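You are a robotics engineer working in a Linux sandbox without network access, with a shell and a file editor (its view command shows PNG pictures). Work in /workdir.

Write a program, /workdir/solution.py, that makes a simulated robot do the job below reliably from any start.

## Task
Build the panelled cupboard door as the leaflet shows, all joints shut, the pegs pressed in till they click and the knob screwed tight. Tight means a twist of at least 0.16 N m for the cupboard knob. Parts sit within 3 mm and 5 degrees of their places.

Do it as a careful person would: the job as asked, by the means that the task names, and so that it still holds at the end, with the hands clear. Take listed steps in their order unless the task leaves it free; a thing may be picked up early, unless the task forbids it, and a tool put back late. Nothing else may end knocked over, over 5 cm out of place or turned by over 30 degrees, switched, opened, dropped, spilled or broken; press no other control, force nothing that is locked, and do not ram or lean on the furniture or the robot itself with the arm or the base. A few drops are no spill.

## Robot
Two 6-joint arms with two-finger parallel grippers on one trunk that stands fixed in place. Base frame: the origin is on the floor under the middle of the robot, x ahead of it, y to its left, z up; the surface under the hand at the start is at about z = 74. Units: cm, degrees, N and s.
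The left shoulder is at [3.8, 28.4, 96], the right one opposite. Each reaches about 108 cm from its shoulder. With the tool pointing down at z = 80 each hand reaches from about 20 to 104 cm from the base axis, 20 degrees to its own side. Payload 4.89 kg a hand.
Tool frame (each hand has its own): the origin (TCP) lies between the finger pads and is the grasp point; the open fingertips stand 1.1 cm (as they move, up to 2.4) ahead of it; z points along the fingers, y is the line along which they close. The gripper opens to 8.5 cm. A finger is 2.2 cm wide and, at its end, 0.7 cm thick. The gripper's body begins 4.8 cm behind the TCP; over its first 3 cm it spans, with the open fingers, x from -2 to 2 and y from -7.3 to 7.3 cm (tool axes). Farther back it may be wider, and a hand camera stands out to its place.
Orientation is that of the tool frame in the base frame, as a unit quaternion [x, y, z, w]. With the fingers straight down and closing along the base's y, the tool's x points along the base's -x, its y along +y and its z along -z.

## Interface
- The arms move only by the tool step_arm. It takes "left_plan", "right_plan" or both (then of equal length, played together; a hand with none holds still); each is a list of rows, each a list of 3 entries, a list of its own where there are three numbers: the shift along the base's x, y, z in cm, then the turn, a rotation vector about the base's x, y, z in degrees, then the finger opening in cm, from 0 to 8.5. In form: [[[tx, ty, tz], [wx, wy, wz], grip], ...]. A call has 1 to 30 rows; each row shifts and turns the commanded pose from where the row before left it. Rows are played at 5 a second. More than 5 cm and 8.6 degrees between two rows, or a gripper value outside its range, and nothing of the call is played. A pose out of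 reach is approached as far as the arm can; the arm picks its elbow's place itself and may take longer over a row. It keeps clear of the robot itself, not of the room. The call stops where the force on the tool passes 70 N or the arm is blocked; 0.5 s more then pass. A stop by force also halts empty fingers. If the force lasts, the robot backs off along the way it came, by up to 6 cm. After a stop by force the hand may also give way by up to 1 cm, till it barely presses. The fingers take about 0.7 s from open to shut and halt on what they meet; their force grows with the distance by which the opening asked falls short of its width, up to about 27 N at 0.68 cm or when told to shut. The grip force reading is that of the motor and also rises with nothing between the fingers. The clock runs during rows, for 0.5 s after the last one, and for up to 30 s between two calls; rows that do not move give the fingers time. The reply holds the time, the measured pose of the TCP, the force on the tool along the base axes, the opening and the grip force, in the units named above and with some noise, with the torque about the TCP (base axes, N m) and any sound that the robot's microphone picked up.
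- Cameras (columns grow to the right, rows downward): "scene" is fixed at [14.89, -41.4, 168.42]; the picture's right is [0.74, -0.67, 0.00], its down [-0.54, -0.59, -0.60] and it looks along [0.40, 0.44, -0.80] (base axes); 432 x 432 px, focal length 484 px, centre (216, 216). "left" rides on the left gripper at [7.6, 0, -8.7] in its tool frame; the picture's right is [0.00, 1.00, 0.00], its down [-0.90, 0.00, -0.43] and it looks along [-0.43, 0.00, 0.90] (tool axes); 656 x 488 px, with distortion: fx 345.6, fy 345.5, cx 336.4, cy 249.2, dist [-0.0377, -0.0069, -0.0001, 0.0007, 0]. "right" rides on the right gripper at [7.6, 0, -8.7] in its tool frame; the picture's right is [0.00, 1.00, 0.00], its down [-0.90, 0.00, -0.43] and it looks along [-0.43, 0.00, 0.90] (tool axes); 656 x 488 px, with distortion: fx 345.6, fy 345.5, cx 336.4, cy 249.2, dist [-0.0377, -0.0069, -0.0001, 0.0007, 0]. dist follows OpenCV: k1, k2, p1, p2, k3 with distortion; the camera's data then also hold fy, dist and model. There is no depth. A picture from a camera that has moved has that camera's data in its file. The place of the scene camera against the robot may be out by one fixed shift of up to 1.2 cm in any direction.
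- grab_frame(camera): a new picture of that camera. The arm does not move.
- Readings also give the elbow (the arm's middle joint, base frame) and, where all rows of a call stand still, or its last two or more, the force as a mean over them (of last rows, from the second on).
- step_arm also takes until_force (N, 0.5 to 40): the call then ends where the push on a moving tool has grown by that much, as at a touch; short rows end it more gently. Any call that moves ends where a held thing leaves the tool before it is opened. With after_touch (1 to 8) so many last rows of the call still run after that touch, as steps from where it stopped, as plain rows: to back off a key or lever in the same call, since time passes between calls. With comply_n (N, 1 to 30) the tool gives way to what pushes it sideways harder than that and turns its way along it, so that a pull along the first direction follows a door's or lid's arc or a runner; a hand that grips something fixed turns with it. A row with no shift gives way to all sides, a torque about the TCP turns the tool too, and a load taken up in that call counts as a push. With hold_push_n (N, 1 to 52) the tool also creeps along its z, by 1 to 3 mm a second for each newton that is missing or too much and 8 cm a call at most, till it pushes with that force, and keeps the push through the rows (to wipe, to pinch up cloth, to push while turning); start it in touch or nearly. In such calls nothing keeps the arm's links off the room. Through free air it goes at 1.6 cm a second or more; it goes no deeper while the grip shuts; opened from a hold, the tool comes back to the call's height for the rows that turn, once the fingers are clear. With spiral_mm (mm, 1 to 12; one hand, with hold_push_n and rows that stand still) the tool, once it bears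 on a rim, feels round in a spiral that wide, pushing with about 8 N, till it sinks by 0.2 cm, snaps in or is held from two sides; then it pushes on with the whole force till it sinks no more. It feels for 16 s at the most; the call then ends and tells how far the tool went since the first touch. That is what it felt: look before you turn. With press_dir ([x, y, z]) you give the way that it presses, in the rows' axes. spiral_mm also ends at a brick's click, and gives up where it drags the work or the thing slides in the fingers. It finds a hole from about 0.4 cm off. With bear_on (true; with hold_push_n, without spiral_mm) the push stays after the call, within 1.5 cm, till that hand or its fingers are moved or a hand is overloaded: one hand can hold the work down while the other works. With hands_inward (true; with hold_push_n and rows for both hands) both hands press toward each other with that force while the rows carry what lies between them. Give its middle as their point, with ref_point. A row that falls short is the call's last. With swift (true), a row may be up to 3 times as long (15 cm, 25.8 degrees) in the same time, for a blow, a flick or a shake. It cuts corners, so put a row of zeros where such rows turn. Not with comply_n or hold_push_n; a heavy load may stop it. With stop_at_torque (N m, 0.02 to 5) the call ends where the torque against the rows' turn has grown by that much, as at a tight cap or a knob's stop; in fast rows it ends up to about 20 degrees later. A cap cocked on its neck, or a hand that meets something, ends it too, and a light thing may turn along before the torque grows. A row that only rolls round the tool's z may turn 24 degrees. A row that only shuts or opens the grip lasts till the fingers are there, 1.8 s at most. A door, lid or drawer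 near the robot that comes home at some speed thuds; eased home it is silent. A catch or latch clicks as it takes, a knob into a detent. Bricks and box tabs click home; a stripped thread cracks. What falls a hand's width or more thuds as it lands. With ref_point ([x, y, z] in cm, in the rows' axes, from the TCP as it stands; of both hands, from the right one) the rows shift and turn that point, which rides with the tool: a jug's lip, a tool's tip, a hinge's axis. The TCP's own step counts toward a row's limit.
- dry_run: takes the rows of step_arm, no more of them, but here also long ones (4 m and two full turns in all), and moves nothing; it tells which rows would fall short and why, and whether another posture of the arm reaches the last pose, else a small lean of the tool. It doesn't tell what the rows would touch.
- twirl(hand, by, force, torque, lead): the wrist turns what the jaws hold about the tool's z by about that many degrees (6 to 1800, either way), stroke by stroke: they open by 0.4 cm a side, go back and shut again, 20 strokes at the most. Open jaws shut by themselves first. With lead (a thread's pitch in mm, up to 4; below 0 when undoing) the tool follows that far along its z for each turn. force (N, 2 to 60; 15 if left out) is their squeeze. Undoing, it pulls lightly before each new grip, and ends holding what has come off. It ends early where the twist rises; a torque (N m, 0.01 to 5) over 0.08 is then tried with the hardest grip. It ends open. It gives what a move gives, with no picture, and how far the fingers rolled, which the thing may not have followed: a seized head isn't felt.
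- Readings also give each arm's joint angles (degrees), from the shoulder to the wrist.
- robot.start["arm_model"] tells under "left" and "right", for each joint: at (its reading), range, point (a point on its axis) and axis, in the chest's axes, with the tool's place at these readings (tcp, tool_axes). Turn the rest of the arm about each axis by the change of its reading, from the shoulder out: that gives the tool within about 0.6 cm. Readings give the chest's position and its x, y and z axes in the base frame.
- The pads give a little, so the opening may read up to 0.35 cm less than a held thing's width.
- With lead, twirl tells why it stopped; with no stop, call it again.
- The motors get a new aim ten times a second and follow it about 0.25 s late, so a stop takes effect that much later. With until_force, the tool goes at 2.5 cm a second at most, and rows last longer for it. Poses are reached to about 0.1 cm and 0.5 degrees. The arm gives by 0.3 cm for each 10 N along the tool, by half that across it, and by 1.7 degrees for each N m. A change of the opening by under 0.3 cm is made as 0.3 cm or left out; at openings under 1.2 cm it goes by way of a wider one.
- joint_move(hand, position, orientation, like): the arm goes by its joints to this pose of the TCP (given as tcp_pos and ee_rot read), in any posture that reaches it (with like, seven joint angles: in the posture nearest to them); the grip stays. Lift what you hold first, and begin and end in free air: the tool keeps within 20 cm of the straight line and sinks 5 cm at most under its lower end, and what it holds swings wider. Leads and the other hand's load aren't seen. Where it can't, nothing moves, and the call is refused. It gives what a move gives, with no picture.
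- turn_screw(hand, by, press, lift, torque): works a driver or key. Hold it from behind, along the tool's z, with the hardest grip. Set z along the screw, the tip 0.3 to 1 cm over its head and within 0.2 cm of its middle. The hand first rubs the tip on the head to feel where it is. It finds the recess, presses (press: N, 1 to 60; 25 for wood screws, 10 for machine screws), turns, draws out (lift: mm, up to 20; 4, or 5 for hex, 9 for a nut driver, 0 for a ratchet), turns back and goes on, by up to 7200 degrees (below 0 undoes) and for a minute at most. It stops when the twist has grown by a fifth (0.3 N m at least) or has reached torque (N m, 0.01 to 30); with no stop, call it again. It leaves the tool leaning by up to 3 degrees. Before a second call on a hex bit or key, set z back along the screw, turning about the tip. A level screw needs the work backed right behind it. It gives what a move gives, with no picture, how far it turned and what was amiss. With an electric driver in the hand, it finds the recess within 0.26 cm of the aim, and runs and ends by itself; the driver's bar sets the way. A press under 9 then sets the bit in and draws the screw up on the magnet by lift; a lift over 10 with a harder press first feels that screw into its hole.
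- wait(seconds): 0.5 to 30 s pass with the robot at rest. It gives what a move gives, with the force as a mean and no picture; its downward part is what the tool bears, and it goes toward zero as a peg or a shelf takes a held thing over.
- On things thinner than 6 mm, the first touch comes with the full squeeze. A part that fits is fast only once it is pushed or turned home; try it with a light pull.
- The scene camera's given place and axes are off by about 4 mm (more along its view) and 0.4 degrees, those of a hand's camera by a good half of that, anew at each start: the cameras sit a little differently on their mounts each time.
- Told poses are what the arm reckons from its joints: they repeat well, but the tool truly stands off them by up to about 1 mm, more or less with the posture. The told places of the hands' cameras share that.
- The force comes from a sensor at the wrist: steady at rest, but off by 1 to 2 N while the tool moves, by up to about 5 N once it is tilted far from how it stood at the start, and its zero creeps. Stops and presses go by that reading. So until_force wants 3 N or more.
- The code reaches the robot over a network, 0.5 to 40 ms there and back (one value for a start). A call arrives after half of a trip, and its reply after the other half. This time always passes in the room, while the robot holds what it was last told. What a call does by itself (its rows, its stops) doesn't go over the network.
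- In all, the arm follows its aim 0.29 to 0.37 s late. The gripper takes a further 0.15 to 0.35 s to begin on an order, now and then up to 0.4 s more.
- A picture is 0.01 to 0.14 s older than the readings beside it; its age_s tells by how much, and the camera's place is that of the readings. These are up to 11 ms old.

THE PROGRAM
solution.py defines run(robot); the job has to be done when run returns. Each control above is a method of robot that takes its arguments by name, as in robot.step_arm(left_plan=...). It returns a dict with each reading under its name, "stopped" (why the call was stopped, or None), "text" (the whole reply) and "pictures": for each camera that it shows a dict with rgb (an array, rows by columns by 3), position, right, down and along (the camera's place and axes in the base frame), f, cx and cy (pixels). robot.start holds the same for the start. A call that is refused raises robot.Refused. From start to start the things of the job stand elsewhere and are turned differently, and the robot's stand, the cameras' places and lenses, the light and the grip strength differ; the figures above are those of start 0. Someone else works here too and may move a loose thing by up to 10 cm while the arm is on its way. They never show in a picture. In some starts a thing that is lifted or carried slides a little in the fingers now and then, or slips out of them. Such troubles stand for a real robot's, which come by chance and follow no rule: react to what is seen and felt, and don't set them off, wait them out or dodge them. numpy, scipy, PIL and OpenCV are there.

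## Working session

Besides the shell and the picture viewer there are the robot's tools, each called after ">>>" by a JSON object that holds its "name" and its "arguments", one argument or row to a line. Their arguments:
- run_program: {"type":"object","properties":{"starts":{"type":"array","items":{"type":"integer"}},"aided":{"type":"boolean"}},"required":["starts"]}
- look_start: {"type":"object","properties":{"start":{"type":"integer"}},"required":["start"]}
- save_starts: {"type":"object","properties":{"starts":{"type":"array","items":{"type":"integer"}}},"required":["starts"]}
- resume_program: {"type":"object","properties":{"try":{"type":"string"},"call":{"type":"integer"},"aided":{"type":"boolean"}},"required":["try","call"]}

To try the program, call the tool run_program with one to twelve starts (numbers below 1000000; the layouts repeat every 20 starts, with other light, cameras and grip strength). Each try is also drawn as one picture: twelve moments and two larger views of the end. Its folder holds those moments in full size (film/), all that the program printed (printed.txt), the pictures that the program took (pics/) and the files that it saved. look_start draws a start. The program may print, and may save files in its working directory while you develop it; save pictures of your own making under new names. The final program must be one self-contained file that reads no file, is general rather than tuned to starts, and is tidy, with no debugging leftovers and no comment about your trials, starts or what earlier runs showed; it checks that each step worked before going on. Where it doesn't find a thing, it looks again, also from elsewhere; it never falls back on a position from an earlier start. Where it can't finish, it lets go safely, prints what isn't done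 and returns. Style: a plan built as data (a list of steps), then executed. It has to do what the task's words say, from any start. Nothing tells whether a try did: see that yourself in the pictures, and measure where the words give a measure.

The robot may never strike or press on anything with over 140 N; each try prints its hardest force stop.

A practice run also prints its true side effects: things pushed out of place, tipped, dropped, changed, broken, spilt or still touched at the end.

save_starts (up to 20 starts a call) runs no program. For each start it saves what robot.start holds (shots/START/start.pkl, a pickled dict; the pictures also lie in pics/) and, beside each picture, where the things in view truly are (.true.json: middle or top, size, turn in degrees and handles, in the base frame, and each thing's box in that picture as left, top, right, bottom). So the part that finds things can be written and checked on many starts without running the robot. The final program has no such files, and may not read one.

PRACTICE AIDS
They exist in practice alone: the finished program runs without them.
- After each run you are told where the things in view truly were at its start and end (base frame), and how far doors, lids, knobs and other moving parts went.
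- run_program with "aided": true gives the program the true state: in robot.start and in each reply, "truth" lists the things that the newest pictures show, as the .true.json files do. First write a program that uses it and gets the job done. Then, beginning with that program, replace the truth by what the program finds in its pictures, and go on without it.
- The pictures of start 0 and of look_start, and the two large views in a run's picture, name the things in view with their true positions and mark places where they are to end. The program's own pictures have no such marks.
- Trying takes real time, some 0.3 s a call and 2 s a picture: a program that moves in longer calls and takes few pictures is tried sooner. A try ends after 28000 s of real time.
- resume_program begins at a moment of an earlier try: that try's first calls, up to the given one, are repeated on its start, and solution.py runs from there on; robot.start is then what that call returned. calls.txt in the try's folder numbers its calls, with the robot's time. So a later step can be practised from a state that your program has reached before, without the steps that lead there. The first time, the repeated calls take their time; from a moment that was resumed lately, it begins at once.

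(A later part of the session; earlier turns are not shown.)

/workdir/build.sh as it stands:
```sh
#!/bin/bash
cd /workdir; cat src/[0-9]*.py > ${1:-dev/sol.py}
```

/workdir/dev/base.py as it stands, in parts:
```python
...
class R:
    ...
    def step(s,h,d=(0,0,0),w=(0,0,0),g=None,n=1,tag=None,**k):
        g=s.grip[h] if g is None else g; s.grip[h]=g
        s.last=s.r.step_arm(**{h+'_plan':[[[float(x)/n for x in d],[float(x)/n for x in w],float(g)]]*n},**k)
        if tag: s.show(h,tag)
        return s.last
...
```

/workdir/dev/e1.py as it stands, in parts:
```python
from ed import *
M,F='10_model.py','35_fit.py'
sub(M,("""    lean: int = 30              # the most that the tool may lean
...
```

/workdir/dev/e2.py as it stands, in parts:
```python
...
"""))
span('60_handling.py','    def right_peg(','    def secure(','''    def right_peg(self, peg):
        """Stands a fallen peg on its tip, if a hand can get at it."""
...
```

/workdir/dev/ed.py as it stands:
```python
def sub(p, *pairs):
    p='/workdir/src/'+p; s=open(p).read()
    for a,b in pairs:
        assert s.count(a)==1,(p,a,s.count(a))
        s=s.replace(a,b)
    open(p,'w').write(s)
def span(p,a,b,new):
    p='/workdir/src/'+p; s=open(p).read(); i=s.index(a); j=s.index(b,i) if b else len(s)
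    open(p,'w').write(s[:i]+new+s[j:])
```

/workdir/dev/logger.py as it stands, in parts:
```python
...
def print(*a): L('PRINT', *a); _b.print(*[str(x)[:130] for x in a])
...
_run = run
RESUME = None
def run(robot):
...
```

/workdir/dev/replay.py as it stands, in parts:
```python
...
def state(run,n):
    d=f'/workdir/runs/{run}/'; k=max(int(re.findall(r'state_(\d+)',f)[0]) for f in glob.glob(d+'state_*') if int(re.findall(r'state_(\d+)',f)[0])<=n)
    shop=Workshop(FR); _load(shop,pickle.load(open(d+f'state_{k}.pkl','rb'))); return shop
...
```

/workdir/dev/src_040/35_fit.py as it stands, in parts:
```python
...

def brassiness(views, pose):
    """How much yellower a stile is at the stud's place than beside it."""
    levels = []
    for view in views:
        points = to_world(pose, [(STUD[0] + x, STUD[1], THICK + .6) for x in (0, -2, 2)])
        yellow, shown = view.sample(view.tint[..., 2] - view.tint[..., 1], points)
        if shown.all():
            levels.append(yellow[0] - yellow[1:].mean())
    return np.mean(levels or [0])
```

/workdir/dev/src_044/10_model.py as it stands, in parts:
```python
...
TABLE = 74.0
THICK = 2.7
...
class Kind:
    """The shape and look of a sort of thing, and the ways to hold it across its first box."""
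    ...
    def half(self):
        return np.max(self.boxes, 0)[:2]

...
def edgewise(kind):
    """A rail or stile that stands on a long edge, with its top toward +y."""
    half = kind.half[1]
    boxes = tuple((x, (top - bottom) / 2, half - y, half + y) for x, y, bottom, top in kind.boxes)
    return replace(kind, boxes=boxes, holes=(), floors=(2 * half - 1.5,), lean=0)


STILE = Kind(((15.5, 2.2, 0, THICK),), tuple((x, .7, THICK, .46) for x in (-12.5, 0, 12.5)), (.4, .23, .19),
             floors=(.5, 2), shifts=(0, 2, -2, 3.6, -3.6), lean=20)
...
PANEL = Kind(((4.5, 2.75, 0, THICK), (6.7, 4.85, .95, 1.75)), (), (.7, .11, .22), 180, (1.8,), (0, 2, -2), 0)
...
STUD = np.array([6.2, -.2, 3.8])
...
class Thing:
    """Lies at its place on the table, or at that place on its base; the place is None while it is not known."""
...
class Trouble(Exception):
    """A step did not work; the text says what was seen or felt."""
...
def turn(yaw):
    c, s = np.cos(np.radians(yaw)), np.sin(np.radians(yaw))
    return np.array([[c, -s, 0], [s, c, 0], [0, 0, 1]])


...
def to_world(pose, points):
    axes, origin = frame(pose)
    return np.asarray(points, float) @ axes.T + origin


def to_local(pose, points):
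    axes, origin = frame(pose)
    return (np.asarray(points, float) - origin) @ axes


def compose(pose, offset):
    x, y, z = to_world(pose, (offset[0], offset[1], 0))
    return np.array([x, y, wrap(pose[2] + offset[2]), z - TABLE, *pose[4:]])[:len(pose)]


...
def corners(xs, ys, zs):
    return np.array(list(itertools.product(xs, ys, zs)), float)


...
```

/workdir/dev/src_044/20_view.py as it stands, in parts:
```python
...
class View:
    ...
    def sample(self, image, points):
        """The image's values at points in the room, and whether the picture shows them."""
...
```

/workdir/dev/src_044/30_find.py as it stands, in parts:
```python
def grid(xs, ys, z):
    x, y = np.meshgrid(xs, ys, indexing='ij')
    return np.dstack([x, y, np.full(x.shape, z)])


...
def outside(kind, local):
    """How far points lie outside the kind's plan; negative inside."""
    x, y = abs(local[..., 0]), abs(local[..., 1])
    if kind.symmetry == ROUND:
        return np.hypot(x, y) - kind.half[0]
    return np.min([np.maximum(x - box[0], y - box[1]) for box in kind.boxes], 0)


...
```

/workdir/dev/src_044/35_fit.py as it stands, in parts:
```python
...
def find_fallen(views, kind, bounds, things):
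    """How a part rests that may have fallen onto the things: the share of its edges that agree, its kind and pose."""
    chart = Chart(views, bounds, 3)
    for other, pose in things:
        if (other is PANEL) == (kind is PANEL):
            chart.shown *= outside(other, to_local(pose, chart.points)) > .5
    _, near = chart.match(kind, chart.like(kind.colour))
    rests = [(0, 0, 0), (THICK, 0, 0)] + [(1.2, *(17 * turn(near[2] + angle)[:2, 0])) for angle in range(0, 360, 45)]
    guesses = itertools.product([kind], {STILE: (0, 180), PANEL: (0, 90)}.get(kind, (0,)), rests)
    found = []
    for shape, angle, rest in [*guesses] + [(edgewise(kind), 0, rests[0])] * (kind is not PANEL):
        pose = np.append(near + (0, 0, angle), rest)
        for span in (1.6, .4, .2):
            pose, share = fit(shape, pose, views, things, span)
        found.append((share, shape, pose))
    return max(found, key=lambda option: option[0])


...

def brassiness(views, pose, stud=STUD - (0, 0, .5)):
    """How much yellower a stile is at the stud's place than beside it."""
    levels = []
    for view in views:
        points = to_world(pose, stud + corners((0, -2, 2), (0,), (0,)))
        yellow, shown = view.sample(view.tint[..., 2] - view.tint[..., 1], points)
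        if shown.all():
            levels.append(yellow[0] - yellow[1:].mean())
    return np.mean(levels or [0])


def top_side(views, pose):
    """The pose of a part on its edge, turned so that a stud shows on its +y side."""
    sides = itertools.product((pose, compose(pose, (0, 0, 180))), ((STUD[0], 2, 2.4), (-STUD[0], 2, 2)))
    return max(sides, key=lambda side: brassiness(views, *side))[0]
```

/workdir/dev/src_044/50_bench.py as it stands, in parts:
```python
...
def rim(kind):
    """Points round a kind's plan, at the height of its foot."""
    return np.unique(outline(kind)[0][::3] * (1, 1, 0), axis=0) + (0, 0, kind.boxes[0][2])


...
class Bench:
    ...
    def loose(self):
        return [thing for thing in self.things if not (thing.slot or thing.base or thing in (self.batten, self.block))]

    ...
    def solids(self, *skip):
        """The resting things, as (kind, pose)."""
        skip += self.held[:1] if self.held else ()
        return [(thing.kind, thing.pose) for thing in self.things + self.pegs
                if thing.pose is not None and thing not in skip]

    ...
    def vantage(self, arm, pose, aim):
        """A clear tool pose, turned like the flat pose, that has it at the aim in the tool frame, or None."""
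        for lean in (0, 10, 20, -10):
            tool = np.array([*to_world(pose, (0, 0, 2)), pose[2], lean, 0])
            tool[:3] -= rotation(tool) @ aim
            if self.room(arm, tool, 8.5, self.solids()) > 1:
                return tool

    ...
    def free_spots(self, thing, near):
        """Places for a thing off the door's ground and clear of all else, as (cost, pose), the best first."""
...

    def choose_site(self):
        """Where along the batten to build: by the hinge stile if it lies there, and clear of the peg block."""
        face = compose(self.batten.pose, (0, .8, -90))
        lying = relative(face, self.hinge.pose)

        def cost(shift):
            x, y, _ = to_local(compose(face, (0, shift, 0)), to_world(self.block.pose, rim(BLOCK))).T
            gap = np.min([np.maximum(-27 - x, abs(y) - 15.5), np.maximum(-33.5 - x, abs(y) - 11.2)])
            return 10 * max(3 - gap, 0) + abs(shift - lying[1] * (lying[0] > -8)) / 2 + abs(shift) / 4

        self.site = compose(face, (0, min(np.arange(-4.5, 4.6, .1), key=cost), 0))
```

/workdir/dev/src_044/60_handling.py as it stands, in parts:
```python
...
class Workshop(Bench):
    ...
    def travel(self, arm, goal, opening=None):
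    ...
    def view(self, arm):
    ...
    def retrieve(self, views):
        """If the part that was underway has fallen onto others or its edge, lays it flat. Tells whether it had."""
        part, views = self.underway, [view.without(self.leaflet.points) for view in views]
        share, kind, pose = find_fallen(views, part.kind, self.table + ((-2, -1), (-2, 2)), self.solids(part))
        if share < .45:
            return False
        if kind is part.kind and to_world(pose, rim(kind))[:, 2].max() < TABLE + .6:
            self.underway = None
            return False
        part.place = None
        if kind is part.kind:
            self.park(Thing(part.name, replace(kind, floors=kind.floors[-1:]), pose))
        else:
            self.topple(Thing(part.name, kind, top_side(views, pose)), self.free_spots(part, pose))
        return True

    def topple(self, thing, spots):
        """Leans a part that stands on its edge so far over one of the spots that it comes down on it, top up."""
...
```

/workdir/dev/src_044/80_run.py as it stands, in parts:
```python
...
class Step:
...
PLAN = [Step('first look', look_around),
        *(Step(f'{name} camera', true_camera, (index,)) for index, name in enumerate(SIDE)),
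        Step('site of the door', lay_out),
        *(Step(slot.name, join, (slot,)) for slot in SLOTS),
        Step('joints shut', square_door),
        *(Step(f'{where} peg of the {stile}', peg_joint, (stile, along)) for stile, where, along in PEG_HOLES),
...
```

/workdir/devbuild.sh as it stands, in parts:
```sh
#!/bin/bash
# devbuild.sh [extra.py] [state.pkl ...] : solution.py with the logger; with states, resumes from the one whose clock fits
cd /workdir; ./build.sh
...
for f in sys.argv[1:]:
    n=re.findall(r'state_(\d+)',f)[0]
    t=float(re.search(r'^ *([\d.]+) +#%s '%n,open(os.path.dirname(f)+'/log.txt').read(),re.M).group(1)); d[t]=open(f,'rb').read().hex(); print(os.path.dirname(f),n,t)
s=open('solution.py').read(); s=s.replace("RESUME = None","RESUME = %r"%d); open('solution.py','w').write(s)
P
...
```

```bash
cd /workdir/dev; python3 - <<'E'
from ed import *
sub('35_fit.py',
("""for angle in range(0, 360, 45)]
    guesses = itertools.product([kind], {STILE: (0, 180), PANEL: (0, 90)}.get(kind, (0,)), rests)
    found = []
    for shape, angle, rest in [*guesses] + [(edgewise(kind), 0, rests[0])] * (kind is not PANEL):
""","""for angle in range(0, 360, 45)]
    rests += [(3, *(roll * turn(near[2])[:2, 0])) for roll in (40, -40)]
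    guesses = itertools.product([kind], {STILE: (0, 180), PANEL: (0, 90)}.get(kind, (0,)), rests)
    found = []
    for shape, angle, rest in [*guesses] + [(edgewise(kind), 0, rest) for rest in rests[:2] if kind is not PANEL]:
"""),
("def brassiness(views, pose, stud=STUD - (0, 0, .5)):","def brassiness(views, pose):"),
("points = to_world(pose, stud + corners((0, -2, 2), (0,), (0,)))","points = to_world(pose, STUD + corners((0, -2, 2), (0,), (-.5,)))"))
span('35_fit.py',"def top_side(views, pose):",None,'''def hole_shows(view, pose):
    """Whether a part on its edge has a peg hole in the middle of its +y side."""
    points = to_world(pose, corners(np.linspace(-2, 2, 17), (THICK / 2,), np.linspace(1.2, 3.2, 9)))
    light = view.sample(view.log, points)[0][:, 0].reshape(17, -1)
    return (np.median(light, 0) - light.min(0)).max() > .25
''')
sub('60_handling.py',
("""            self.topple(Thing(part.name, kind, top_side(views, pose)), self.free_spots(part, pose))
        return True
""","""            self.topple(Thing(part.name, kind, self.top_side(pose)), self.free_spots(part, pose))
        return True

    def top_side(self, pose):
        \"\"\"Looks at a side of a part on its edge, and gives its pose so turned that any peg holes face +y.\"\"\"
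        for side, arm in itertools.product((pose, compose(pose, (0, 0, 180))), self.arms):
            if (tool := self.vantage(arm, side[:3] - (0, 0, 90), (-6, 0, 11))) is not None:
                self.travel(arm, tool, 8.5)
                return side if hole_shows(self.view(arm), side) else compose(side, (0, 0, 180))
        raise Trouble('the part on its edge cannot be looked at from the side')
"""))
E
cd ..; sed -n '/def free_spots/,/return sorted/p' src/50_bench.py; cat dev/exp_underway.py; for r in 041_start67 041_start71 044_start78 044_start60 044_start72 044_start73; do echo $r; grep -E "STEP|DROP|fallen|PRINT" runs/$r/log.txt | grep -B2 -A3 "DROP [a-z]* stile" | cut -c1-120; ls runs/$r/state* | xargs -n1 basename | tr '\n' ' '; done
```

```text
    def free_spots(self, thing, near):
        """Places for a thing off the door's ground and clear of all else, as (cost, pose), the best first."""
        cells = grid(*(np.arange(low, high, .5) for low, high in self.table), TABLE)
        ground = Kind(((17.5, 18, 0, 0),)), compose(self.door, (-17.5, 0, 0))
        low, high = self.leaflet.min_bound[:2], self.leaflet.max_bound[:2]
        gaps = [outside(kind, to_local(pose, cells)) for kind, pose in self.solids(thing) + [ground]]
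        gaps += [np.maximum(low - cells[..., :2], cells[..., :2] - high).max(-1) - 2,
                 np.minimum(cells[..., :2] - self.table[:, 0], self.table[:, 1] - cells[..., :2]).min(-1)]
        gaps = np.min(gaps, 0)
        centres = np.argwhere(gaps[::3, ::3] > thing.kind.half[1]) * 3
        spots = []
        for yaw in range(0, min(thing.kind.symmetry, 180), 15):
            index = np.rint(centres[:, None] + (rim(thing.kind) @ turn(yaw).T)[:, :2] * 2).astype(int)
            gap = gaps[tuple(np.clip(index, 0, np.array(gaps.shape) - 1).T)].min(0)
            places = cells[tuple(centres.T)][:, :2]
            costs = (np.linalg.norm(places - near[:2], axis=1) / 8 + 2 * np.maximum(3 - gap, 0)
                     + np.maximum(places[:, 0] - 75, 0) / 3)
            spots += [(costs[i], np.append(places[i], yaw + flip)) for i in np.argsort(costs + 99 * (gap < 1))[:25:3]
                      for flip in range(0, thing.kind.symmetry, 180) if gap[i] >= 1]
        return sorted(spots, key=lambda spot: spot[0])[:60]

_run2 = run
def run(robot):
    step = PLAN[10]
    def first(shop, *a):
        if not _S.get('once'):
            _S['once'] = True; shop.underway = shop.knob_stile; raise Trouble('resumed after a drop')
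        step.action(shop, *a)
    PLAN[10] = Step(step.name, first, step.arguments)
    _run2(robot)
041_start67
 850.2 STEP right panel
 906.6 STEP knob stile
 922.3 DROP knob stile 13 20
 929.0 PRINT knob stile: the knob stile has left the fingers
 954.5 fallen 0.53  [62.9, -12.1, -70.4, 1.4, 3.4, -10.0] middle [62.7, -12.2, 76.7]
 991.8 PRINT knob stile: the fingers shut to 2.72 cm, which is not the knob stile
state_0.pkl state_114.pkl state_146.pkl state_19.pkl state_225.pkl state_256.pkl state_287.pkl state_317.pkl state_35.pkl state_377.pkl state_406.pkl state_465.pkl state_494.pkl state_52.pkl state_69.pkl state_82.pkl 041_start71
 764.0 STEP right panel
 821.9 STEP knob stile
 833.3 DROP knob stile 9 17
 839.2 PRINT knob stile: the knob stile has left the fingers
 864.5 fallen 0.58  [53.1, -26.4, -65.7, 2.0, -1.0, 3.0] middle [53.2, -26.4, 77.4]
 897.8 PRINT knob stile: the fingers shut to 2.81 cm, which is not the knob stile
state_0.pkl state_113.pkl state_145.pkl state_175.pkl state_19.pkl state_210.pkl state_237.pkl state_283.pkl state_310.pkl state_340.pkl state_35.pkl state_366.pkl state_425.pkl state_453.pkl state_52.pkl state_69.pkl state_83.pkl 044_start78
 146.0 fallen 0.89  [51.7, 1.8, 53.9, -0.1, -0.2, -0.2] middle [51.7, 1.8, 75.3]
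 146.0 STEP hinge stile
 188.1 DROP hinge stile 1 10
 192.6 PRINT hinge stile: the hinge stile has left the fingers
 217.6 fallen 0.8 EDGE [52.6, 1.8, 68.2, -0.1, -0.5, -1.1] middle [52.6, 1.8, 76.1]
 256.0 PRINT hinge stile: stopped in row 7 (left hand): the held thing left the tool; the commanded pose is now the meas
state_0.pkl state_148.pkl state_19.pkl state_216.pkl state_35.pkl state_52.pkl state_69.pkl state_93.pkl 044_start60
  90.0 STEP site of the door
 111.6 STEP hinge stile
 126.7 DROP hinge stile 3 10
 131.3 PRINT hinge stile: the hinge stile has left the fingers
 156.6 fallen 0.92  [68.2, 4.0, 120.1, 0.2, -0.8, 0.2] middle [68.3, 4.0, 75.5]
 156.6 STEP hinge stile
--
 832.7 STEP right panel
 922.6 STEP knob stile
 940.2 DROP knob stile 10 20
 946.8 PRINT knob stile: the knob stile has left the fingers
 972.4 fallen 0.71  [64.9, -14.3, 131.8, 3.4, -21.6, 11.7] middle [65.1, -13.8, 78.6]
1013.5 PRINT knob stile: the fingers shut to 3.04 cm, which is not the knob stile
state_0.pkl state_124.pkl state_158.pkl state_19.pkl state_190.pkl state_223.pkl state_255.pkl state_285.pkl state_313.pkl state_344.pkl state_35.pkl state_374.pkl state_434.pkl state_486.pkl state_52.pkl state_69.pkl state_97.pkl 044_start72
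 918.2 STEP right panel
1002.6 STEP knob stile
1015.1 DROP knob stile 8 18
1021.8 PRINT knob stile: the knob stile has left the fingers
1045.6 fallen 0.92  [73.7, -18.2, -32.3, 3.4, -15.9, -2.2] middle [73.7, -17.9, 78.7]
1117.8 STEP knob stile
state_0.pkl state_143.pkl state_175.pkl state_19.pkl state_205.pkl state_296.pkl state_327.pkl state_35.pkl state_389.pkl state_418.pkl state_448.pkl state_477.pkl state_509.pkl state_52.pkl state_562.pkl state_622.pkl state_680.pkl state_69.pkl state_738.pkl state_795.pkl state_82.pkl state_853.pkl 044_start73
 881.8 STEP right panel
 940.8 STEP knob stile
 952.6 DROP knob stile 4 19
 959.2 PRINT knob stile: the knob stile has left the fingers
 984.2 fallen 0.94 EDGE [79.0, -39.7, 169.6, 0.2, -0.2, -0.1] middle [79.0, -39.7, 76.4]
1052.5 STEP knob stile
state_0.pkl state_156.pkl state_186.pkl state_19.pkl state_277.pkl state_307.pkl state_337.pkl state_35.pkl state_364.pkl state_395.pkl state_433.pkl state_492.pkl state_52.pkl state_522.pkl state_582.pkl state_622.pkl state_69.pkl state_82.pkl 
```

```bash
cd /workdir/dev; python3 - <<'E'
from ed import *
sub('50_bench.py',
("""        centres = np.argwhere(gaps[::3, ::3] > thing.kind.half[1]) * 3
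""","""        centres = np.argwhere(gaps[::3, ::3] > thing.kind.half[1]) * 3
        if len(near) > 3:  # a peg may lie unseen under a part that rests askew
            gaps = np.minimum(gaps, np.maximum(outside(thing.kind, to_local(near, cells)), 1))
"""))
E
cat > exp_underway.py <<'E'

_run2 = run
def run(robot):
    for k in (4, 10):
        def first(shop, *a, step=PLAN[k]):
            if not _S.get('once'):
                _S['once'] = True; shop.underway = shop.knob_stile if 'knob' in step.name else shop.hinge; raise Trouble('resumed after a drop')
            step.action(shop, *a)
        PLAN[k] = Step(PLAN[k].name, first, PLAN[k].arguments)
    del PLAN[12:]
    _run2(robot)
E
cd ..; for r in 041_start67 041_start71 044_start78 044_start60 044_start72 044_start73; do echo $r; grep -A5 "DROP [a-z]* stile" runs/$r/log.txt | tail -6 | cut -c1-100; done; grep -A4 "row 7" runs/044_start78/log.txt | cut -c1-100; sed -n 100,106p runs/044_start78/calls.txt
```

```text
041_start67
 922.3 DROP knob stile 13 20
 927.1   #503 _slipping r p[62.69, 4.9, 83.22] y-89.8 l0.6 F[0.7, -0.5, 0.0] g8.48   
 929.0   #504 _slipping r p[62.69, 4.89, 83.23] y-89.8 l0.6 F[0.6, -0.5, 0.2] g0.0   
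 929.0 PRINT knob stile: the knob stile has left the fingers
 930.5   #505 let_go r p[62.69, 4.89, 83.22] y-89.8 l0.6 F[0.8, -0.6, 0.1] g4.93   
 931.8   #506 let_go r p[62.66, 4.86, 89.75] y-89.8 l0.6 F[0.9, -0.2, -0.8] g4.93   
041_start71
 833.3 DROP knob stile 9 17
 837.4   #460 _slipping r p[52.59, -8.2, 83.18] y-90.3 l-0.4 F[-0.4, -0.2, 0.0] g8.53   
 839.2   #461 _slipping r p[52.59, -8.21, 83.18] y-90.3 l-0.4 F[-0.2, -0.1, 0.0] g0.0   
 839.2 PRINT knob stile: the knob stile has left the fingers
 840.9   #462 let_go r p[52.59, -8.21, 83.18] y-90.3 l-0.4 F[0.0, -0.1, 0.3] g4.89   
 842.2   #463 let_go r p[52.56, -8.23, 89.69] y-90.3 l-0.5 F[-0.1, 0.0, 0.0] g4.89   
044_start78
 188.1 DROP hinge stile 1 10
 190.8   #101 _slipping r p[71.87, 1.89, 83.19] y89.9 l0.0 F[0.1, 0.3, -0.1] g8.47   
 192.6   #102 _slipping r p[71.89, 1.95, 83.19] y90.0 l0.0 F[-0.1, 0.0, -0.1] g0.0   
 192.6 PRINT hinge stile: the hinge stile has left the fingers
 194.1   #103 let_go r p[71.89, 1.95, 83.19] y90.0 l0.0 F[0.1, 0.0, -0.1] g4.92   
 195.3   #104 let_go r p[71.9, 1.95, 89.73] y90.0 l0.0 F[-0.1, 0.5, -0.6] g4.92   
044_start60
 940.2 DROP knob stile 10 20
 945.0   #496 _slipping r p[57.53, 7.7, 83.13] y-90.3 l-0.0 F[-0.1, -0.3, -0.7] g8.51   
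 946.8   #497 _slipping r p[57.53, 7.69, 83.13] y-90.3 l-0.0 F[-0.2, -0.3, -0.7] g0.0   
 946.8 PRINT knob stile: the knob stile has left the fingers
 948.4   #498 let_go r p[57.53, 7.69, 83.13] y-90.3 l-0.0 F[-0.2, -0.6, -0.5] g4.86   
 949.6   #499 let_go r p[57.54, 7.7, 89.69] y-90.3 l-0.0 F[-0.2, -0.2, -0.8] g4.86   
044_start72
1015.1 DROP knob stile 8 18
1019.4   #570 _slipping r p[67.75, 2.83, 83.12] y-89.8 l0.1 F[0.1, -1.0, -0.6] g8.52   
1021.8   #571 _slipping r p[67.75, 2.83, 83.13] y-90.1 l0.1 F[0.2, -0.7, -0.6] g0.0   
1021.8 PRINT knob stile: the knob stile has left the fingers
1023.2   #572 let_go r p[67.75, 2.83, 83.13] y-90.1 l0.1 F[0.3, -0.9, -0.8] g4.92   
1024.4   #573 let_go r p[67.73, 2.83, 89.67] y-90.1 l0.1 F[0.0, -0.7, -0.5] g4.92   
044_start73
 952.6 DROP knob stile 4 19
 957.1   #529 _slipping r p[57.6, -5.21, 83.12] y-90.5 l0.0 F[0.2, 0.5, 0.1] g8.52   
 959.2   #530 _slipping r p[57.6, -5.22, 83.11] y-90.5 l0.0 F[-0.1, 0.2, 0.2] g0.0   
 959.2 PRINT knob stile: the knob stile has left the fingers
 960.8   #531 let_go r p[57.6, -5.22, 83.11] y-90.5 l0.0 F[-0.1, 0.3, 0.2] g4.87   
 962.0   #532 let_go r p[57.59, -5.19, 89.69] y-90.5 l0.0 F[0.5, 0.2, 0.3] g4.87   
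 256.0   #128 _slipping l p[58.79, 20.84, 85.27] y55.0 l-0.4 F[-0.6, 0.1, -0.2] g0.0  stopped in row
 256.0 PRINT hinge stile: stopped in row 7 (left hand): the held thing left the tool; the commanded 
 257.2   #129 let_go l p[58.79, 20.85, 85.26] y55.0 l-0.4 F[-0.9, 0.1, -0.4] g3.19   
 258.4   #130 let_go l p[58.74, 20.88, 91.81] y55.0 l-0.4 F[-0.1, 0.5, -0.6] g3.19   
 259.5   #131 rise l p[58.75, 20.87, 91.79] y55.0 l-0.4 F[0.3, 0.8, -0.6] g3.19   
 261.9   #132 _slipping l p[52.99, 18.97, 112.01] y10.1 l-9.9 F[0.1, 0.5, -1.1] g8.51   
100 188.1 s step_arm
101 190.8 s step_arm
102 192.6 s step_arm
103 194.1 s step_arm
104 195.3 s step_arm
105 196.3 s step_arm
106 199.8 s step_arm
```

```bash
cd /workdir; cat > dev/resbuild.sh <<'E'
#!/bin/bash
# resbuild.sh extra.py run:call ... : resume build keyed on the clock of each call
cd /workdir; ./build.sh; X=$1; shift
cat dev/sol.py dev/logger.py $X > solution.py
python3 - "$@" <<'P'
import sys,re,glob
d={}
for a in sys.argv[1:]:
    run,n=a.split(':'); n=int(n)
    k=max(k for k in (int(re.findall(r'state_(\d+)',f)[0]) for f in glob.glob(f'runs/{run}/state_*')) if k<=n)
    t=float(re.search(r'^%d ([\d.]+) s'%n,open(f'runs/{run}/calls.txt').read(),re.M).group(1)); d[t]=open(f'runs/{run}/state_{k}.pkl','rb').read().hex(); print(run,n,k,t)
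s=open('solution.py').read(); open('solution.py','w').write(s.replace("RESUME = None","RESUME = %r"%d))
P
E
chmod +x dev/resbuild.sh; dev/resbuild.sh dev/exp_underway.py 044_start78:104 044_start78:130 044_start60:499 044_start72:573 044_start73:532 041_start71:463 041_start67:506
```

```text
044_start78 104 93 195.3
044_start78 130 93 258.4
044_start60 499 486 949.6
044_start72 573 562 1024.4
044_start73 532 522 962.0
041_start71 463 453 842.2
041_start67 506 494 931.8
```

>>> {"name": "resume_program", "arguments": {
  "try": "044_start78",
  "call": 130,
  "aided": true
}}

```text
start 78: the program ran to its end; ended at 775 s after 275 calls; force stops 0; side effects: none; picture: runs/045_start78/film.png
truly, at the start (base frame, cm): hinge stile middle [56.5, -0.2, 75.3], turned -125.0 degrees; knob stile middle [67.8, -42.3, 75.9], turned 176.0 degrees; end rail middle [61.6, 21.1, 75.3], turned 106.0 degrees; dark middle rail middle [46.9, 29.9, 75.3], turned 169.0 degrees; end rail middle [55.7, 46.3, 75.3], turned -80.0 degrees; raised panel middle [77.8, 36.1, 75.3], turned 128.0 degrees; raised panel middle [53.1, -28.4, 75.3], turned 31.0 degrees; joint peg middle [73.1, -25.0, 76.9], turned -125.0 degrees; joint peg middle [71.0, -28.0, 76.9], turned -125.0 degrees; joint peg middle [68.9, -30.9, 76.9], turned -125.0 degrees; joint peg middle [76.0, -27.1, 76.9], turned -125.0 degrees; joint peg middle [73.9, -30.1, 76.9], turned -125.0 degrees; joint peg middle [71.8, -33.0, 76.9], turned -125.0 degrees; cupboard knob middle [83.3, -29.4, 75.6], turned -149.0 degrees; joint peg block middle [72.4, -29.0, 75.0], turned -125.0 degrees; door leaflet middle [88.9, 2.0, 87.3], turned -90.0 degrees
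truly, at the end (base frame, cm): hinge stile middle [74.5, 1.8, 75.3], turned -90.0 degrees; knob stile middle [58.1, 1.8, 75.9], turned 90.0 degrees; end rail middle [66.3, 14.3, 75.3], turned 90.0 degrees; dark middle rail middle [66.3, 1.8, 75.3], turned 90.0 degrees; end rail middle [66.3, -10.7, 75.3], turned -90.0 degrees; raised panel middle [66.4, -4.4, 75.3], turned 90.0 degrees; raised panel middle [66.4, 8.1, 75.3], turned 90.0 degrees; joint peg middle [73.1, -25.0, 76.9], turned -125.0 degrees; joint peg middle [71.0, -28.0, 76.9], turned -125.0 degrees; joint peg middle [68.9, -30.9, 76.9], turned -125.0 degrees; joint peg middle [76.0, -27.1, 76.9], turned -125.0 degrees; joint peg middle [73.9, -30.1, 76.9], turned -125.0 degrees; joint peg middle [71.8, -33.0, 76.9], turned -125.0 degrees; cupboard knob middle [83.3, -29.4, 75.6], turned -149.0 degrees; joint peg block middle [72.4, -29.0, 75.0], turned -125.0 degrees
hinge stile: resumed after a drop
knob stile: stopped in row 9 (right hand): the held thing left the tool; the commanded pose is now the measured one
The door is built.
```

>>> {"name": "resume_program", "arguments": {
  "try": "044_start60",
  "call": 499,
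  "aided": true
}}

```text
start 60: the program ran to its end; ended at 977 s after 26 calls; force stops 0; side effects: none; picture: runs/046_start60/film.png
truly, at the start (base frame, cm): hinge stile middle [66.2, 3.6, 75.3], turned -44.0 degrees; knob stile middle [77.8, -35.7, 75.9], turned 172.0 degrees; end rail middle [53.2, 44.4, 75.3], turned -160.0 degrees; dark middle rail middle [68.7, 46.3, 75.3], turned 14.0 degrees; end rail middle [60.1, 26.5, 75.3], turned 104.0 degrees; raised panel middle [82.0, 42.6, 75.3], turned -178.0 degrees; raised panel middle [57.3, -20.9, 75.3], turned -111.0 degrees; joint peg middle [71.5, -14.1, 76.9], turned -99.0 degrees; joint peg middle [70.9, -17.7, 76.9], turned -99.0 degrees; joint peg middle [70.3, -21.2, 76.9], turned -99.0 degrees; joint peg middle [75.0, -14.7, 76.9], turned -99.0 degrees; joint peg middle [74.5, -18.3, 76.9], turned -99.0 degrees; joint peg middle [73.9, -21.8, 76.9], turned -99.0 degrees; cupboard knob middle [91.9, -24.3, 75.6], turned -133.0 degrees; joint peg block middle [72.7, -18.0, 75.0], turned -99.0 degrees
truly, at the end (base frame, cm): hinge stile middle [79.5, 7.6, 75.3], turned -90.0 degrees; knob stile middle [64.8, -14.1, 79.0], turned 133.0 degrees; end rail middle [71.3, -5.0, 75.3], turned -90.0 degrees; dark middle rail middle [71.3, 7.8, 75.3], turned -91.0 degrees; end rail middle [71.3, 20.0, 75.3], turned 90.0 degrees; raised panel middle [71.4, 1.4, 75.3], turned 90.0 degrees; raised panel middle [71.4, 13.9, 75.3], turned -91.0 degrees; joint peg middle [74.5, -18.3, 76.9], turned -99.0 degrees; cupboard knob middle [91.9, -24.3, 75.6], turned -133.0 degrees; door leaflet middle [93.7, 2.4, 87.3], turned -93.0 degrees
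knob stile: resumed after a drop
knob stile: the left hand stays 4.6 cm short of its aim
knob stile: the left hand stays 17.0 cm short of its aim
knob stile: the left hand stays 8.7 cm short of its aim
knob stile: the left hand stays 4.9 cm short of its aim
knob stile: the left hand stays 16.9 cm short of its aim
Not done: knob stile, joints shut
```

>>> {"name": "resume_program", "arguments": {
  "try": "044_start72",
  "call": 573,
  "aided": true
}}

```text
start 72: the program ran to its end; ended at 1573 s after 290 calls; force stops 0; side effects: none; picture: runs/047_start72/film.png
truly, at the start (base frame, cm): hinge stile middle [88.6, 2.9, 75.3], turned -93.0 degrees; knob stile middle [79.7, -37.5, 75.9], turned -173.0 degrees; end rail middle [63.2, 1.4, 75.3], turned 4.0 degrees; dark middle rail middle [66.8, 29.5, 75.3], turned -69.0 degrees; end rail middle [92.1, 39.1, 75.3], turned -115.0 degrees; raised panel middle [72.9, 11.6, 75.3], turned -176.0 degrees; raised panel middle [66.5, -23.8, 75.3], turned -173.0 degrees; joint peg middle [82.0, -17.3, 76.9], turned -105.0 degrees; joint peg middle [81.1, -20.8, 76.9], turned -105.0 degrees; joint peg middle [80.2, -24.3, 76.9], turned -105.0 degrees; joint peg middle [85.5, -18.2, 76.9], turned -105.0 degrees; joint peg middle [84.6, -21.7, 76.9], turned -105.0 degrees; joint peg middle [83.7, -25.2, 76.9], turned -105.0 degrees; cupboard knob middle [76.0, -4.5, 75.6], turned 108.0 degrees; joint peg block middle [82.8, -21.2, 75.0], turned -105.0 degrees
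truly, at the end (base frame, cm): hinge stile middle [89.5, 2.7, 75.3], turned -90.0 degrees; knob stile middle [72.4, -30.5, 76.3], turned 150.0 degrees; end rail middle [81.3, 15.2, 75.3], turned 90.0 degrees; dark middle rail middle [81.3, 2.8, 75.3], turned -90.0 degrees; end rail middle [81.3, -9.9, 75.3], turned -89.0 degrees; raised panel middle [81.4, 9.0, 75.3], turned -90.0 degrees; raised panel middle [81.4, -3.6, 75.3], turned -90.0 degrees; joint peg middle [82.0, -17.3, 76.9], turned -105.0 degrees; joint peg middle [81.5, -20.5, 77.0], turned -93.0 degrees; joint peg middle [80.4, -24.0, 77.0], turned -102.0 degrees; joint peg middle [85.5, -18.2, 76.9], turned -105.0 degrees; joint peg middle [84.6, -21.7, 76.9], turned -105.0 degrees; joint peg middle [82.4, -31.9, 74.4], turned 169.0 degrees; cupboard knob middle [57.6, -29.8, 75.6], turned 52.0 degrees
knob stile: resumed after a drop
knob stile: the fingers shut to 4.88 cm, which is not the knob stile
knob stile: the fingers shut to 4.84 cm, which is not the knob stile
knob stile: the fingers shut to 4.84 cm, which is not the knob stile
knob stile: the fingers shut to 4.88 cm, which is not the knob stile
knob stile: the fingers shut to 4.84 cm, which is not the knob stile
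Not done: knob stile, joints shut
```

>>> {"name": "resume_program", "arguments": {
  "try": "044_start73",
  "call": 532,
  "aided": true
}}

```text
start 73: the program ran to its end; ended at 1143 s after 97 calls; force stops 0; side effects: none; picture: runs/048_start73/film.png
truly, at the start (base frame, cm): hinge stile middle [79.0, -5.4, 75.3], turned -88.0 degrees; knob stile middle [85.0, -43.7, 75.9], turned 169.0 degrees; end rail middle [67.3, 27.3, 75.3], turned -46.0 degrees; dark middle rail middle [69.1, 8.4, 75.3], turned -180.0 degrees; end rail middle [52.5, 29.0, 75.3], turned 11.0 degrees; raised panel middle [84.7, 31.9, 75.3], turned 140.0 degrees; raised panel middle [56.7, -26.0, 75.3], turned -85.0 degrees; joint peg middle [75.9, -27.4, 76.9], turned -94.0 degrees; joint peg middle [75.6, -31.0, 76.9], turned -94.0 degrees; joint peg middle [75.4, -34.6, 76.9], turned -94.0 degrees; joint peg middle [79.5, -27.7, 76.9], turned -94.0 degrees; joint peg middle [79.2, -31.3, 76.9], turned -94.0 degrees; joint peg middle [79.0, -34.8, 76.9], turned -94.0 degrees; cupboard knob middle [59.2, -12.8, 75.6], turned 164.0 degrees; door leaflet middle [93.9, -3.0, 87.3], turned -90.0 degrees; joint peg block middle [77.4, -31.1, 75.0], turned -94.0 degrees
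truly, at the end (base frame, cm): hinge stile middle [79.5, -5.2, 75.3], turned -90.0 degrees; knob stile middle [63.1, -5.1, 75.9], turned 90.0 degrees; end rail middle [71.3, 7.3, 75.3], turned 90.0 degrees; dark middle rail middle [71.3, -5.1, 75.3], turned -90.0 degrees; end rail middle [71.3, -17.7, 75.3], turned -90.0 degrees; raised panel middle [71.4, -11.4, 75.3], turned 90.0 degrees; raised panel middle [71.4, 1.0, 75.3], turned -90.0 degrees; joint peg middle [75.9, -27.4, 76.9], turned -94.0 degrees; joint peg middle [75.6, -31.0, 76.9], turned -94.0 degrees; joint peg middle [75.1, -34.2, 76.9], turned -106.0 degrees; joint peg middle [79.5, -27.7, 76.9], turned -94.0 degrees; joint peg middle [79.2, -31.3, 76.9], turned -94.0 degrees; joint peg middle [78.6, -34.5, 76.9], turned -107.0 degrees; cupboard knob middle [69.2, -28.7, 75.6], turned 149.0 degrees
knob stile: resumed after a drop
The door is built.
```

```bash
cd /workdir; head -12 runs/046_start60/log.txt | cut -c1-160; echo; grep -E "fallen|lower|PRINT|found|lift" runs/047_start72/log.txt | head -24 | cut -c1-170; cd dev; cat > t_72.py <<'E'
from falls2 import *
shop=state('044_start72',600)
print(shop.table, shop.door, [(t.name,t.pose) for t in shop.loose()])
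pose=np.array([72.6, -30.2, -31.0, 0.7, 11.7, -7.0])
shop.knob_stile.place=None
th=Thing('knob stile',replace(STILE,floors=(2,)),pose)
sp=shop.free_spots(th,pose)
for c,s in sp[:30]: print(round(c,2),s)
E
python3 t_72.py
```

```text
   0.0 PRINT knob stile: resumed after a drop
 950.7   #1 rise l p[49.96, 51.91, 103.99] y0.1 l0.1 F[-0.2, 0.2, -0.8] g8.51   
 953.3   #2 overlook l p[55.27, 19.38, 112.83] y-0.2 l-8.9 F[-0.8, 0.5, -0.2] g8.51   
 954.2   #3 overlook l p[55.27, 19.43, 112.81] y-0.2 l-8.9 F[-0.7, 0.5, -0.2] g8.51   
 955.0   #4 overlook l p[55.27, 19.43, 112.82] y-0.2 l-8.9 F[-1.0, 0.5, -0.1] g8.51   
 955.0 PRINT knob stile: the left hand stays 4.6 cm short of its aim
 956.1   #5 rise l p[55.27, 19.43, 112.81] y-0.2 l-8.9 F[-0.6, 0.4, -0.4] g8.51   
 957.4   #6 overlook l p[52.95, 18.97, 111.95] y10.0 l-9.8 F[0.1, 0.7, -0.3] g8.51   
 957.4   #7 pic left
 958.5   #8 overlook l p[54.17, 19.02, 111.86] y10.0 l-9.4 F[-1.1, 0.8, -0.4] g8.51   
 959.3   #9 overlook l p[54.15, 19.02, 111.86] y10.0 l-9.3 F[-1.3, 0.7, -0.2] g8.51   
 960.2   #10 overlook l p[54.15, 19.01, 111.86] y10.0 l-9.3 F[-1.2, 0.7, -0.3] g8.51   

   0.0 PRINT knob stile: resumed after a drop
1046.0 fallen 0.93  [73.7, -18.2, -32.4, 3.4, -16.0, -2.1] middle [73.7, -17.9, 78.7]
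1085.6   #25 lift r p[73.52, -17.06, 87.93] y-33.5 l10.7 F[0.3, -0.6, -2.6] g4.4   
1087.4   #26 lower r p[72.69, -29.9, 84.63] y-30.1 l0.1 F[0.1, -0.7, -2.3] g4.4   
1090.2   #27 lower r p[72.63, -29.73, 79.18] y-30.1 l0.1 F[-0.3, -0.3, -2.2] g4.4 {'until_force': 5}  
1091.6   #28 lower r p[72.69, -29.73, 78.87] y-30.1 l0.3 F[-0.4, -0.5, -0.5] g4.4 {'until_force': 4} stopped in row 5 (right hand): FORCE 
1114.2 found knob stile [72.38, -30.57, -29.67] err [-0.12, -0.37] 0.3 tilt 15
1134.4 PRINT knob stile: the fingers shut to 4.88 cm, which is not the knob stile
1159.0 fallen 0.97  [72.6, -30.2, -30.5, 0.7, 11.7, -7.0] middle [72.4, -30.5, 76.0]
1195.1   #82 lift r p[72.04, -31.0, 85.26] y-30.6 l0.2 F[0.1, -0.2, -2.6] g4.4   
1196.3   #83 lower r p[72.68, -29.84, 84.73] y-30.1 l-0.2 F[0.4, -0.3, -2.3] g4.4   
1199.3   #84 lower r p[72.72, -29.87, 79.26] y-30.1 l0.1 F[-0.3, -0.4, -0.2] g4.4 {'until_force': 5}  
1200.8   #85 lower r p[72.63, -29.81, 78.96] y-30.1 l0.3 F[-0.5, -0.2, -1.6] g4.4 {'until_force': 4} stopped in row 5 (right hand): FORCE 
1222.8 found knob stile [72.41, -30.7, -29.59] err [-0.09, -0.3] 0.4 tilt 14
1242.7 PRINT knob stile: the fingers shut to 4.84 cm, which is not the knob stile
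1266.5 fallen 0.99  [72.5, -30.4, -30.6, 0.7, 10.1, -6.2] middle [72.4, -30.7, 76.0]
1304.2   #140 lift r p[72.06, -31.16, 85.28] y-30.9 l0.2 F[0.1, -0.3, -2.6] g4.4   
1305.4   #141 lower r p[72.69, -29.87, 84.68] y-29.5 l-0.1 F[-0.2, -0.8, -2.4] g4.4   
1308.2   #142 lower r p[72.69, -29.83, 79.23] y-30.3 l0.2 F[-0.1, -0.2, 0.1] g4.4 {'until_force': 5}  
1309.5   #143 lower r p[72.67, -29.88, 78.96] y-30.0 l0.2 F[-0.3, -0.1, -0.5] g4.4 {'until_force': 4} stopped in row 4 (right hand): FORCE 
1331.9 found knob stile [72.54, -30.73, -29.85] err [0.04, -0.33] 0.1 tilt 14
1351.6 PRINT knob stile: the fingers shut to 4.84 cm, which is not the knob stile
1375.0 fallen 0.96  [72.5, -30.4, -30.8, 0.6, 9.8, -6.0] middle [72.3, -30.6, 76.0]
1411.9   #198 lift r p[71.97, -31.13, 85.19] y-31.0 l-0.2 F[0.0, -0.3, -2.4] g4.4   
[[ 53.17 109.17]
 [-47.83  51.67]] [91.8   2.72 -0.13] [('knob stile', array([ 79.71, -37.67,   6.48])), ('knob', array([ 57.57, -29.88,   0.  ]))]
4.05 [ 72.67 -29.83 135.  ]
4.05 [ 72.67 -29.83 315.  ]
4.05 [ 72.67 -29.83 150.  ]
4.05 [ 72.67 -29.83 330.  ]
4.14 [ 72.67 -31.33 120.  ]
4.14 [ 72.67 -31.33 300.  ]
4.2 [ 74.17 -29.83 135.  ]
4.2 [ 74.17 -29.83 315.  ]
4.2 [ 74.17 -29.83 150.  ]
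4.2 [ 74.17 -29.83 330.  ]
4.23 [ 72.67 -28.33 165.  ]
4.23 [ 72.67 -28.33 345.  ]
4.24 [ 74.17 -31.33 150.  ]
4.24 [ 74.17 -31.33 330.  ]
4.33 [ 72.67 -32.83 135.  ]
4.33 [ 72.67 -32.83 315.  ]
4.33 [ 72.67 -32.83 150.  ]
4.33 [ 72.67 -32.83 330.  ]
4.38 [ 74.17 -32.83 135.  ]
4.38 [ 74.17 -32.83 315.  ]
4.39 [ 69.67 -31.33 120.  ]
4.39 [ 69.67 -31.33 300.  ]
4.39 [ 69.67 -31.33 150.  ]
4.39 [ 69.67 -31.33 330.  ]
4.46 [ 71.17 -26.83 150.  ]
4.46 [ 71.17 -26.83 330.  ]
4.52 [ 72.67 -34.33  15.  ]
4.52 [ 72.67 -34.33 195.  ]
4.52 [ 72.67 -34.33 135.  ]
4.52 [ 72.67 -34.33 315.  ]
```

```bash
cd /workdir/dev; python3 - <<'E'
from ed import *
span('50_bench.py',"    def free_spots(self","    def choose_site",'''    def free_spots(self, thing, near):
        """Places for a thing off the door's ground and clear of all else, as (cost, pose), the best first.
        Where it rests askew, its own place comes last: a peg may lie unseen under it."""
        cells = grid(*(np.arange(low, high, .5) for low, high in self.table), TABLE)
        ground = Kind(((17.5, 18, 0, 0),)), compose(self.door, (-17.5, 0, 0))
        low, high = self.leaflet.min_bound[:2], self.leaflet.max_bound[:2]
        gaps = [outside(kind, to_local(pose, cells)) for kind, pose in self.solids(thing) + [ground]]
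        gaps += [np.maximum(low - cells[..., :2], cells[..., :2] - high).max(-1) - 2,
                 np.minimum(cells[..., :2] - self.table[:, 0], self.table[:, 1] - cells[..., :2]).min(-1)]
        gaps = np.min(gaps, 0)
        suspect = (outside(thing.kind, to_local(near, cells)) < 1) & (len(near) > 3)
        centres = np.argwhere(gaps[::3, ::3] > thing.kind.half[1]) * 3
        spots = []
        for yaw in range(0, min(thing.kind.symmetry, 180), 15):
            index = np.rint(centres[:, None] + (rim(thing.kind) @ turn(yaw).T)[:, :2] * 2).astype(int)
            under = tuple(np.clip(index, 0, np.array(gaps.shape) - 1).T)
            gap, places = gaps[under].min(0), cells[tuple(centres.T)][:, :2]
            costs = (np.linalg.norm(places - near[:2], axis=1) / 8 + 2 * np.maximum(3 - gap, 0)
                     + np.maximum(places[:, 0] - 75, 0) / 3 + 12 * suspect[under].any(0))
            spots += [(costs[i], np.append(places[i], yaw + flip)) for i in np.argsort(costs + 99 * (gap < 1))[:25:3]
                      for flip in range(0, thing.kind.symmetry, 180) if gap[i] >= 1]
        return sorted(spots, key=lambda spot: spot[0])[:60]

''')
s=open('exp_underway.py').read()
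s=s.replace("_S['once'] = True; ","_S['once'] = True; shop.active = max(shop.arms, key=lambda a: np.linalg.norm((a.tool - a.rest)[:3])); ").replace("    del PLAN[12:]\n","")
open('exp_underway.py','w').write(s)
E
cd ..; dev/resbuild.sh dev/exp_underway.py 044_start78:104 044_start78:130 044_start60:499 044_start72:573 044_start73:532 041_start71:463 041_start67:506 >/dev/null; cd dev; python3 t_72.py | head -12
```

```text
[[ 53.17 109.17]
 [-47.83  51.67]] [91.8   2.72 -0.13] [('knob stile', array([ 79.71, -37.67,   6.48])), ('knob', array([ 57.57, -29.88,   0.  ]))]
2.64 [ 72.67 -43.33   0.  ]
2.64 [ 72.67 -43.33 180.  ]
2.91 [ 75.67 -43.33   0.  ]
2.91 [ 75.67 -43.33 180.  ]
4.27 [ 72.67 -40.33 165.  ]
4.27 [ 72.67 -40.33 345.  ]
4.62 [ 80.17 -43.33   0.  ]
4.62 [ 80.17 -43.33 180.  ]
5.83 [ 72.67 -44.83   0.  ]
5.83 [ 72.67 -44.83 180.  ]
```

>>> {"name": "resume_program", "arguments": {
  "try": "044_start60",
  "call": 499,
  "aided": true
}}

```text
start 60: the program ran to its end; ended at 2099 s after 532 calls; force stops 0; side effects: none; picture: runs/049_start60/film.png
truly, at the start (base frame, cm): hinge stile middle [66.2, 3.6, 75.3], turned -44.0 degrees; knob stile middle [77.8, -35.7, 75.9], turned 172.0 degrees; end rail middle [53.2, 44.4, 75.3], turned -160.0 degrees; dark middle rail middle [68.7, 46.3, 75.3], turned 14.0 degrees; end rail middle [60.1, 26.5, 75.3], turned 104.0 degrees; raised panel middle [82.0, 42.6, 75.3], turned -178.0 degrees; raised panel middle [57.3, -20.9, 75.3], turned -111.0 degrees; joint peg middle [71.5, -14.1, 76.9], turned -99.0 degrees; joint peg middle [70.9, -17.7, 76.9], turned -99.0 degrees; joint peg middle [70.3, -21.2, 76.9], turned -99.0 degrees; joint peg middle [75.0, -14.7, 76.9],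 turned -99.0 degrees; joint peg middle [74.5, -18.3, 76.9], turned -99.0 degrees; joint peg middle [73.9, -21.8, 76.9], turned -99.0 degrees; cupboard knob middle [91.9, -24.3, 75.6], turned -133.0 degrees; joint peg block middle [72.7, -18.0, 75.0], turned -99.0 degrees
truly, at the end (base frame, cm): hinge stile middle [79.5, 7.8, 75.3], turned -90.0 degrees; knob stile middle [63.1, 7.8, 75.9], turned 90.0 degrees; end rail middle [71.3, -4.7, 75.3], turned -90.0 degrees; dark middle rail middle [71.3, 7.8, 75.3], turned -90.0 degrees; end rail middle [71.3, 20.3, 75.3], turned 90.0 degrees; raised panel middle [71.4, 1.4, 75.3], turned 90.0 degrees; raised panel middle [71.3, 13.9, 75.3], turned -89.0 degrees; joint peg middle [78.8, 20.3, 76.5], turned 79.0 degrees; joint peg middle [78.8, -4.7, 76.5], turned -97.0 degrees; cupboard knob middle [62.9, 1.6, 78.3], turned -160.0 degrees
knob stile: resumed after a drop
knob stile: the knob stile stops 2.1 cm short of its place
left peg of the hinge stile: the peg does not go into the hole
The door is built.
```

>>> {"name": "resume_program", "arguments": {
  "try": "044_start72",
  "call": 573,
  "aided": true
}}

```text
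start 72: the program ran to its end; ended at 2269 s after 609 calls; force stops 0; side effects: none; picture: runs/050_start72/film.png
truly, at the start (base frame, cm): hinge stile middle [88.6, 2.9, 75.3], turned -93.0 degrees; knob stile middle [79.7, -37.5, 75.9], turned -173.0 degrees; end rail middle [63.2, 1.4, 75.3], turned 4.0 degrees; dark middle rail middle [66.8, 29.5, 75.3], turned -69.0 degrees; end rail middle [92.1, 39.1, 75.3], turned -115.0 degrees; raised panel middle [72.9, 11.6, 75.3], turned -176.0 degrees; raised panel middle [66.5, -23.8, 75.3], turned -173.0 degrees; joint peg middle [82.0, -17.3, 76.9], turned -105.0 degrees; joint peg middle [81.1, -20.8, 76.9], turned -105.0 degrees; joint peg middle [80.2, -24.3, 76.9], turned -105.0 degrees; joint peg middle [85.5, -18.2, 76.9], turned -105.0 degrees; joint peg middle [84.6, -21.7, 76.9], turned -105.0 degrees; joint peg middle [83.7, -25.2, 76.9], turned -105.0 degrees; cupboard knob middle [76.0, -4.5, 75.6], turned 108.0 degrees; joint peg block middle [82.8, -21.2, 75.0], turned -105.0 degrees
truly, at the end (base frame, cm): hinge stile middle [89.5, 2.6, 75.3], turned -90.0 degrees; knob stile middle [73.1, 2.6, 75.9], turned 90.0 degrees; end rail middle [81.3, 15.1, 75.3], turned 90.0 degrees; dark middle rail middle [81.3, 2.6, 75.3], turned -90.0 degrees; end rail middle [81.3, -9.9, 75.3], turned -90.0 degrees; raised panel middle [81.3, 8.9, 75.3], turned -90.0 degrees; raised panel middle [81.4, -3.6, 75.3], turned -90.0 degrees; joint peg middle [88.8, 15.1, 76.5], turned -59.0 degrees; joint peg middle [73.8, 15.1, 76.5], turned 59.0 degrees; joint peg middle [73.8, -9.9, 76.5], turned 92.0 degrees; joint peg middle [88.8, 2.6, 76.5], turned -119.0 degrees; joint peg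 middle [88.8, -9.9, 76.5], turned -75.0 degrees; cupboard knob middle [72.9, -3.7, 78.3], turned 74.0 degrees
knob stile: resumed after a drop
knob stile: the fingers shut to 4.84 cm, which is not the knob stile
left peg of the knob stile: no peg is felt standing in the hole
middle peg of the knob stile: the peg does not go into the hole
The door is built.
```

```bash
cd /workdir; echo "del PLAN[11:]" >> dev/exp_underway.py; sed -i 's/^del PLAN\[11:\]$/del PLAN[11:]/' dev/exp_underway.py; dev/resbuild.sh dev/exp_underway.py 044_start78:104 041_start71:463 041_start67:506
```

```text
044_start78 104 93 195.3
041_start71 463 453 842.2
041_start67 506 494 931.8
```

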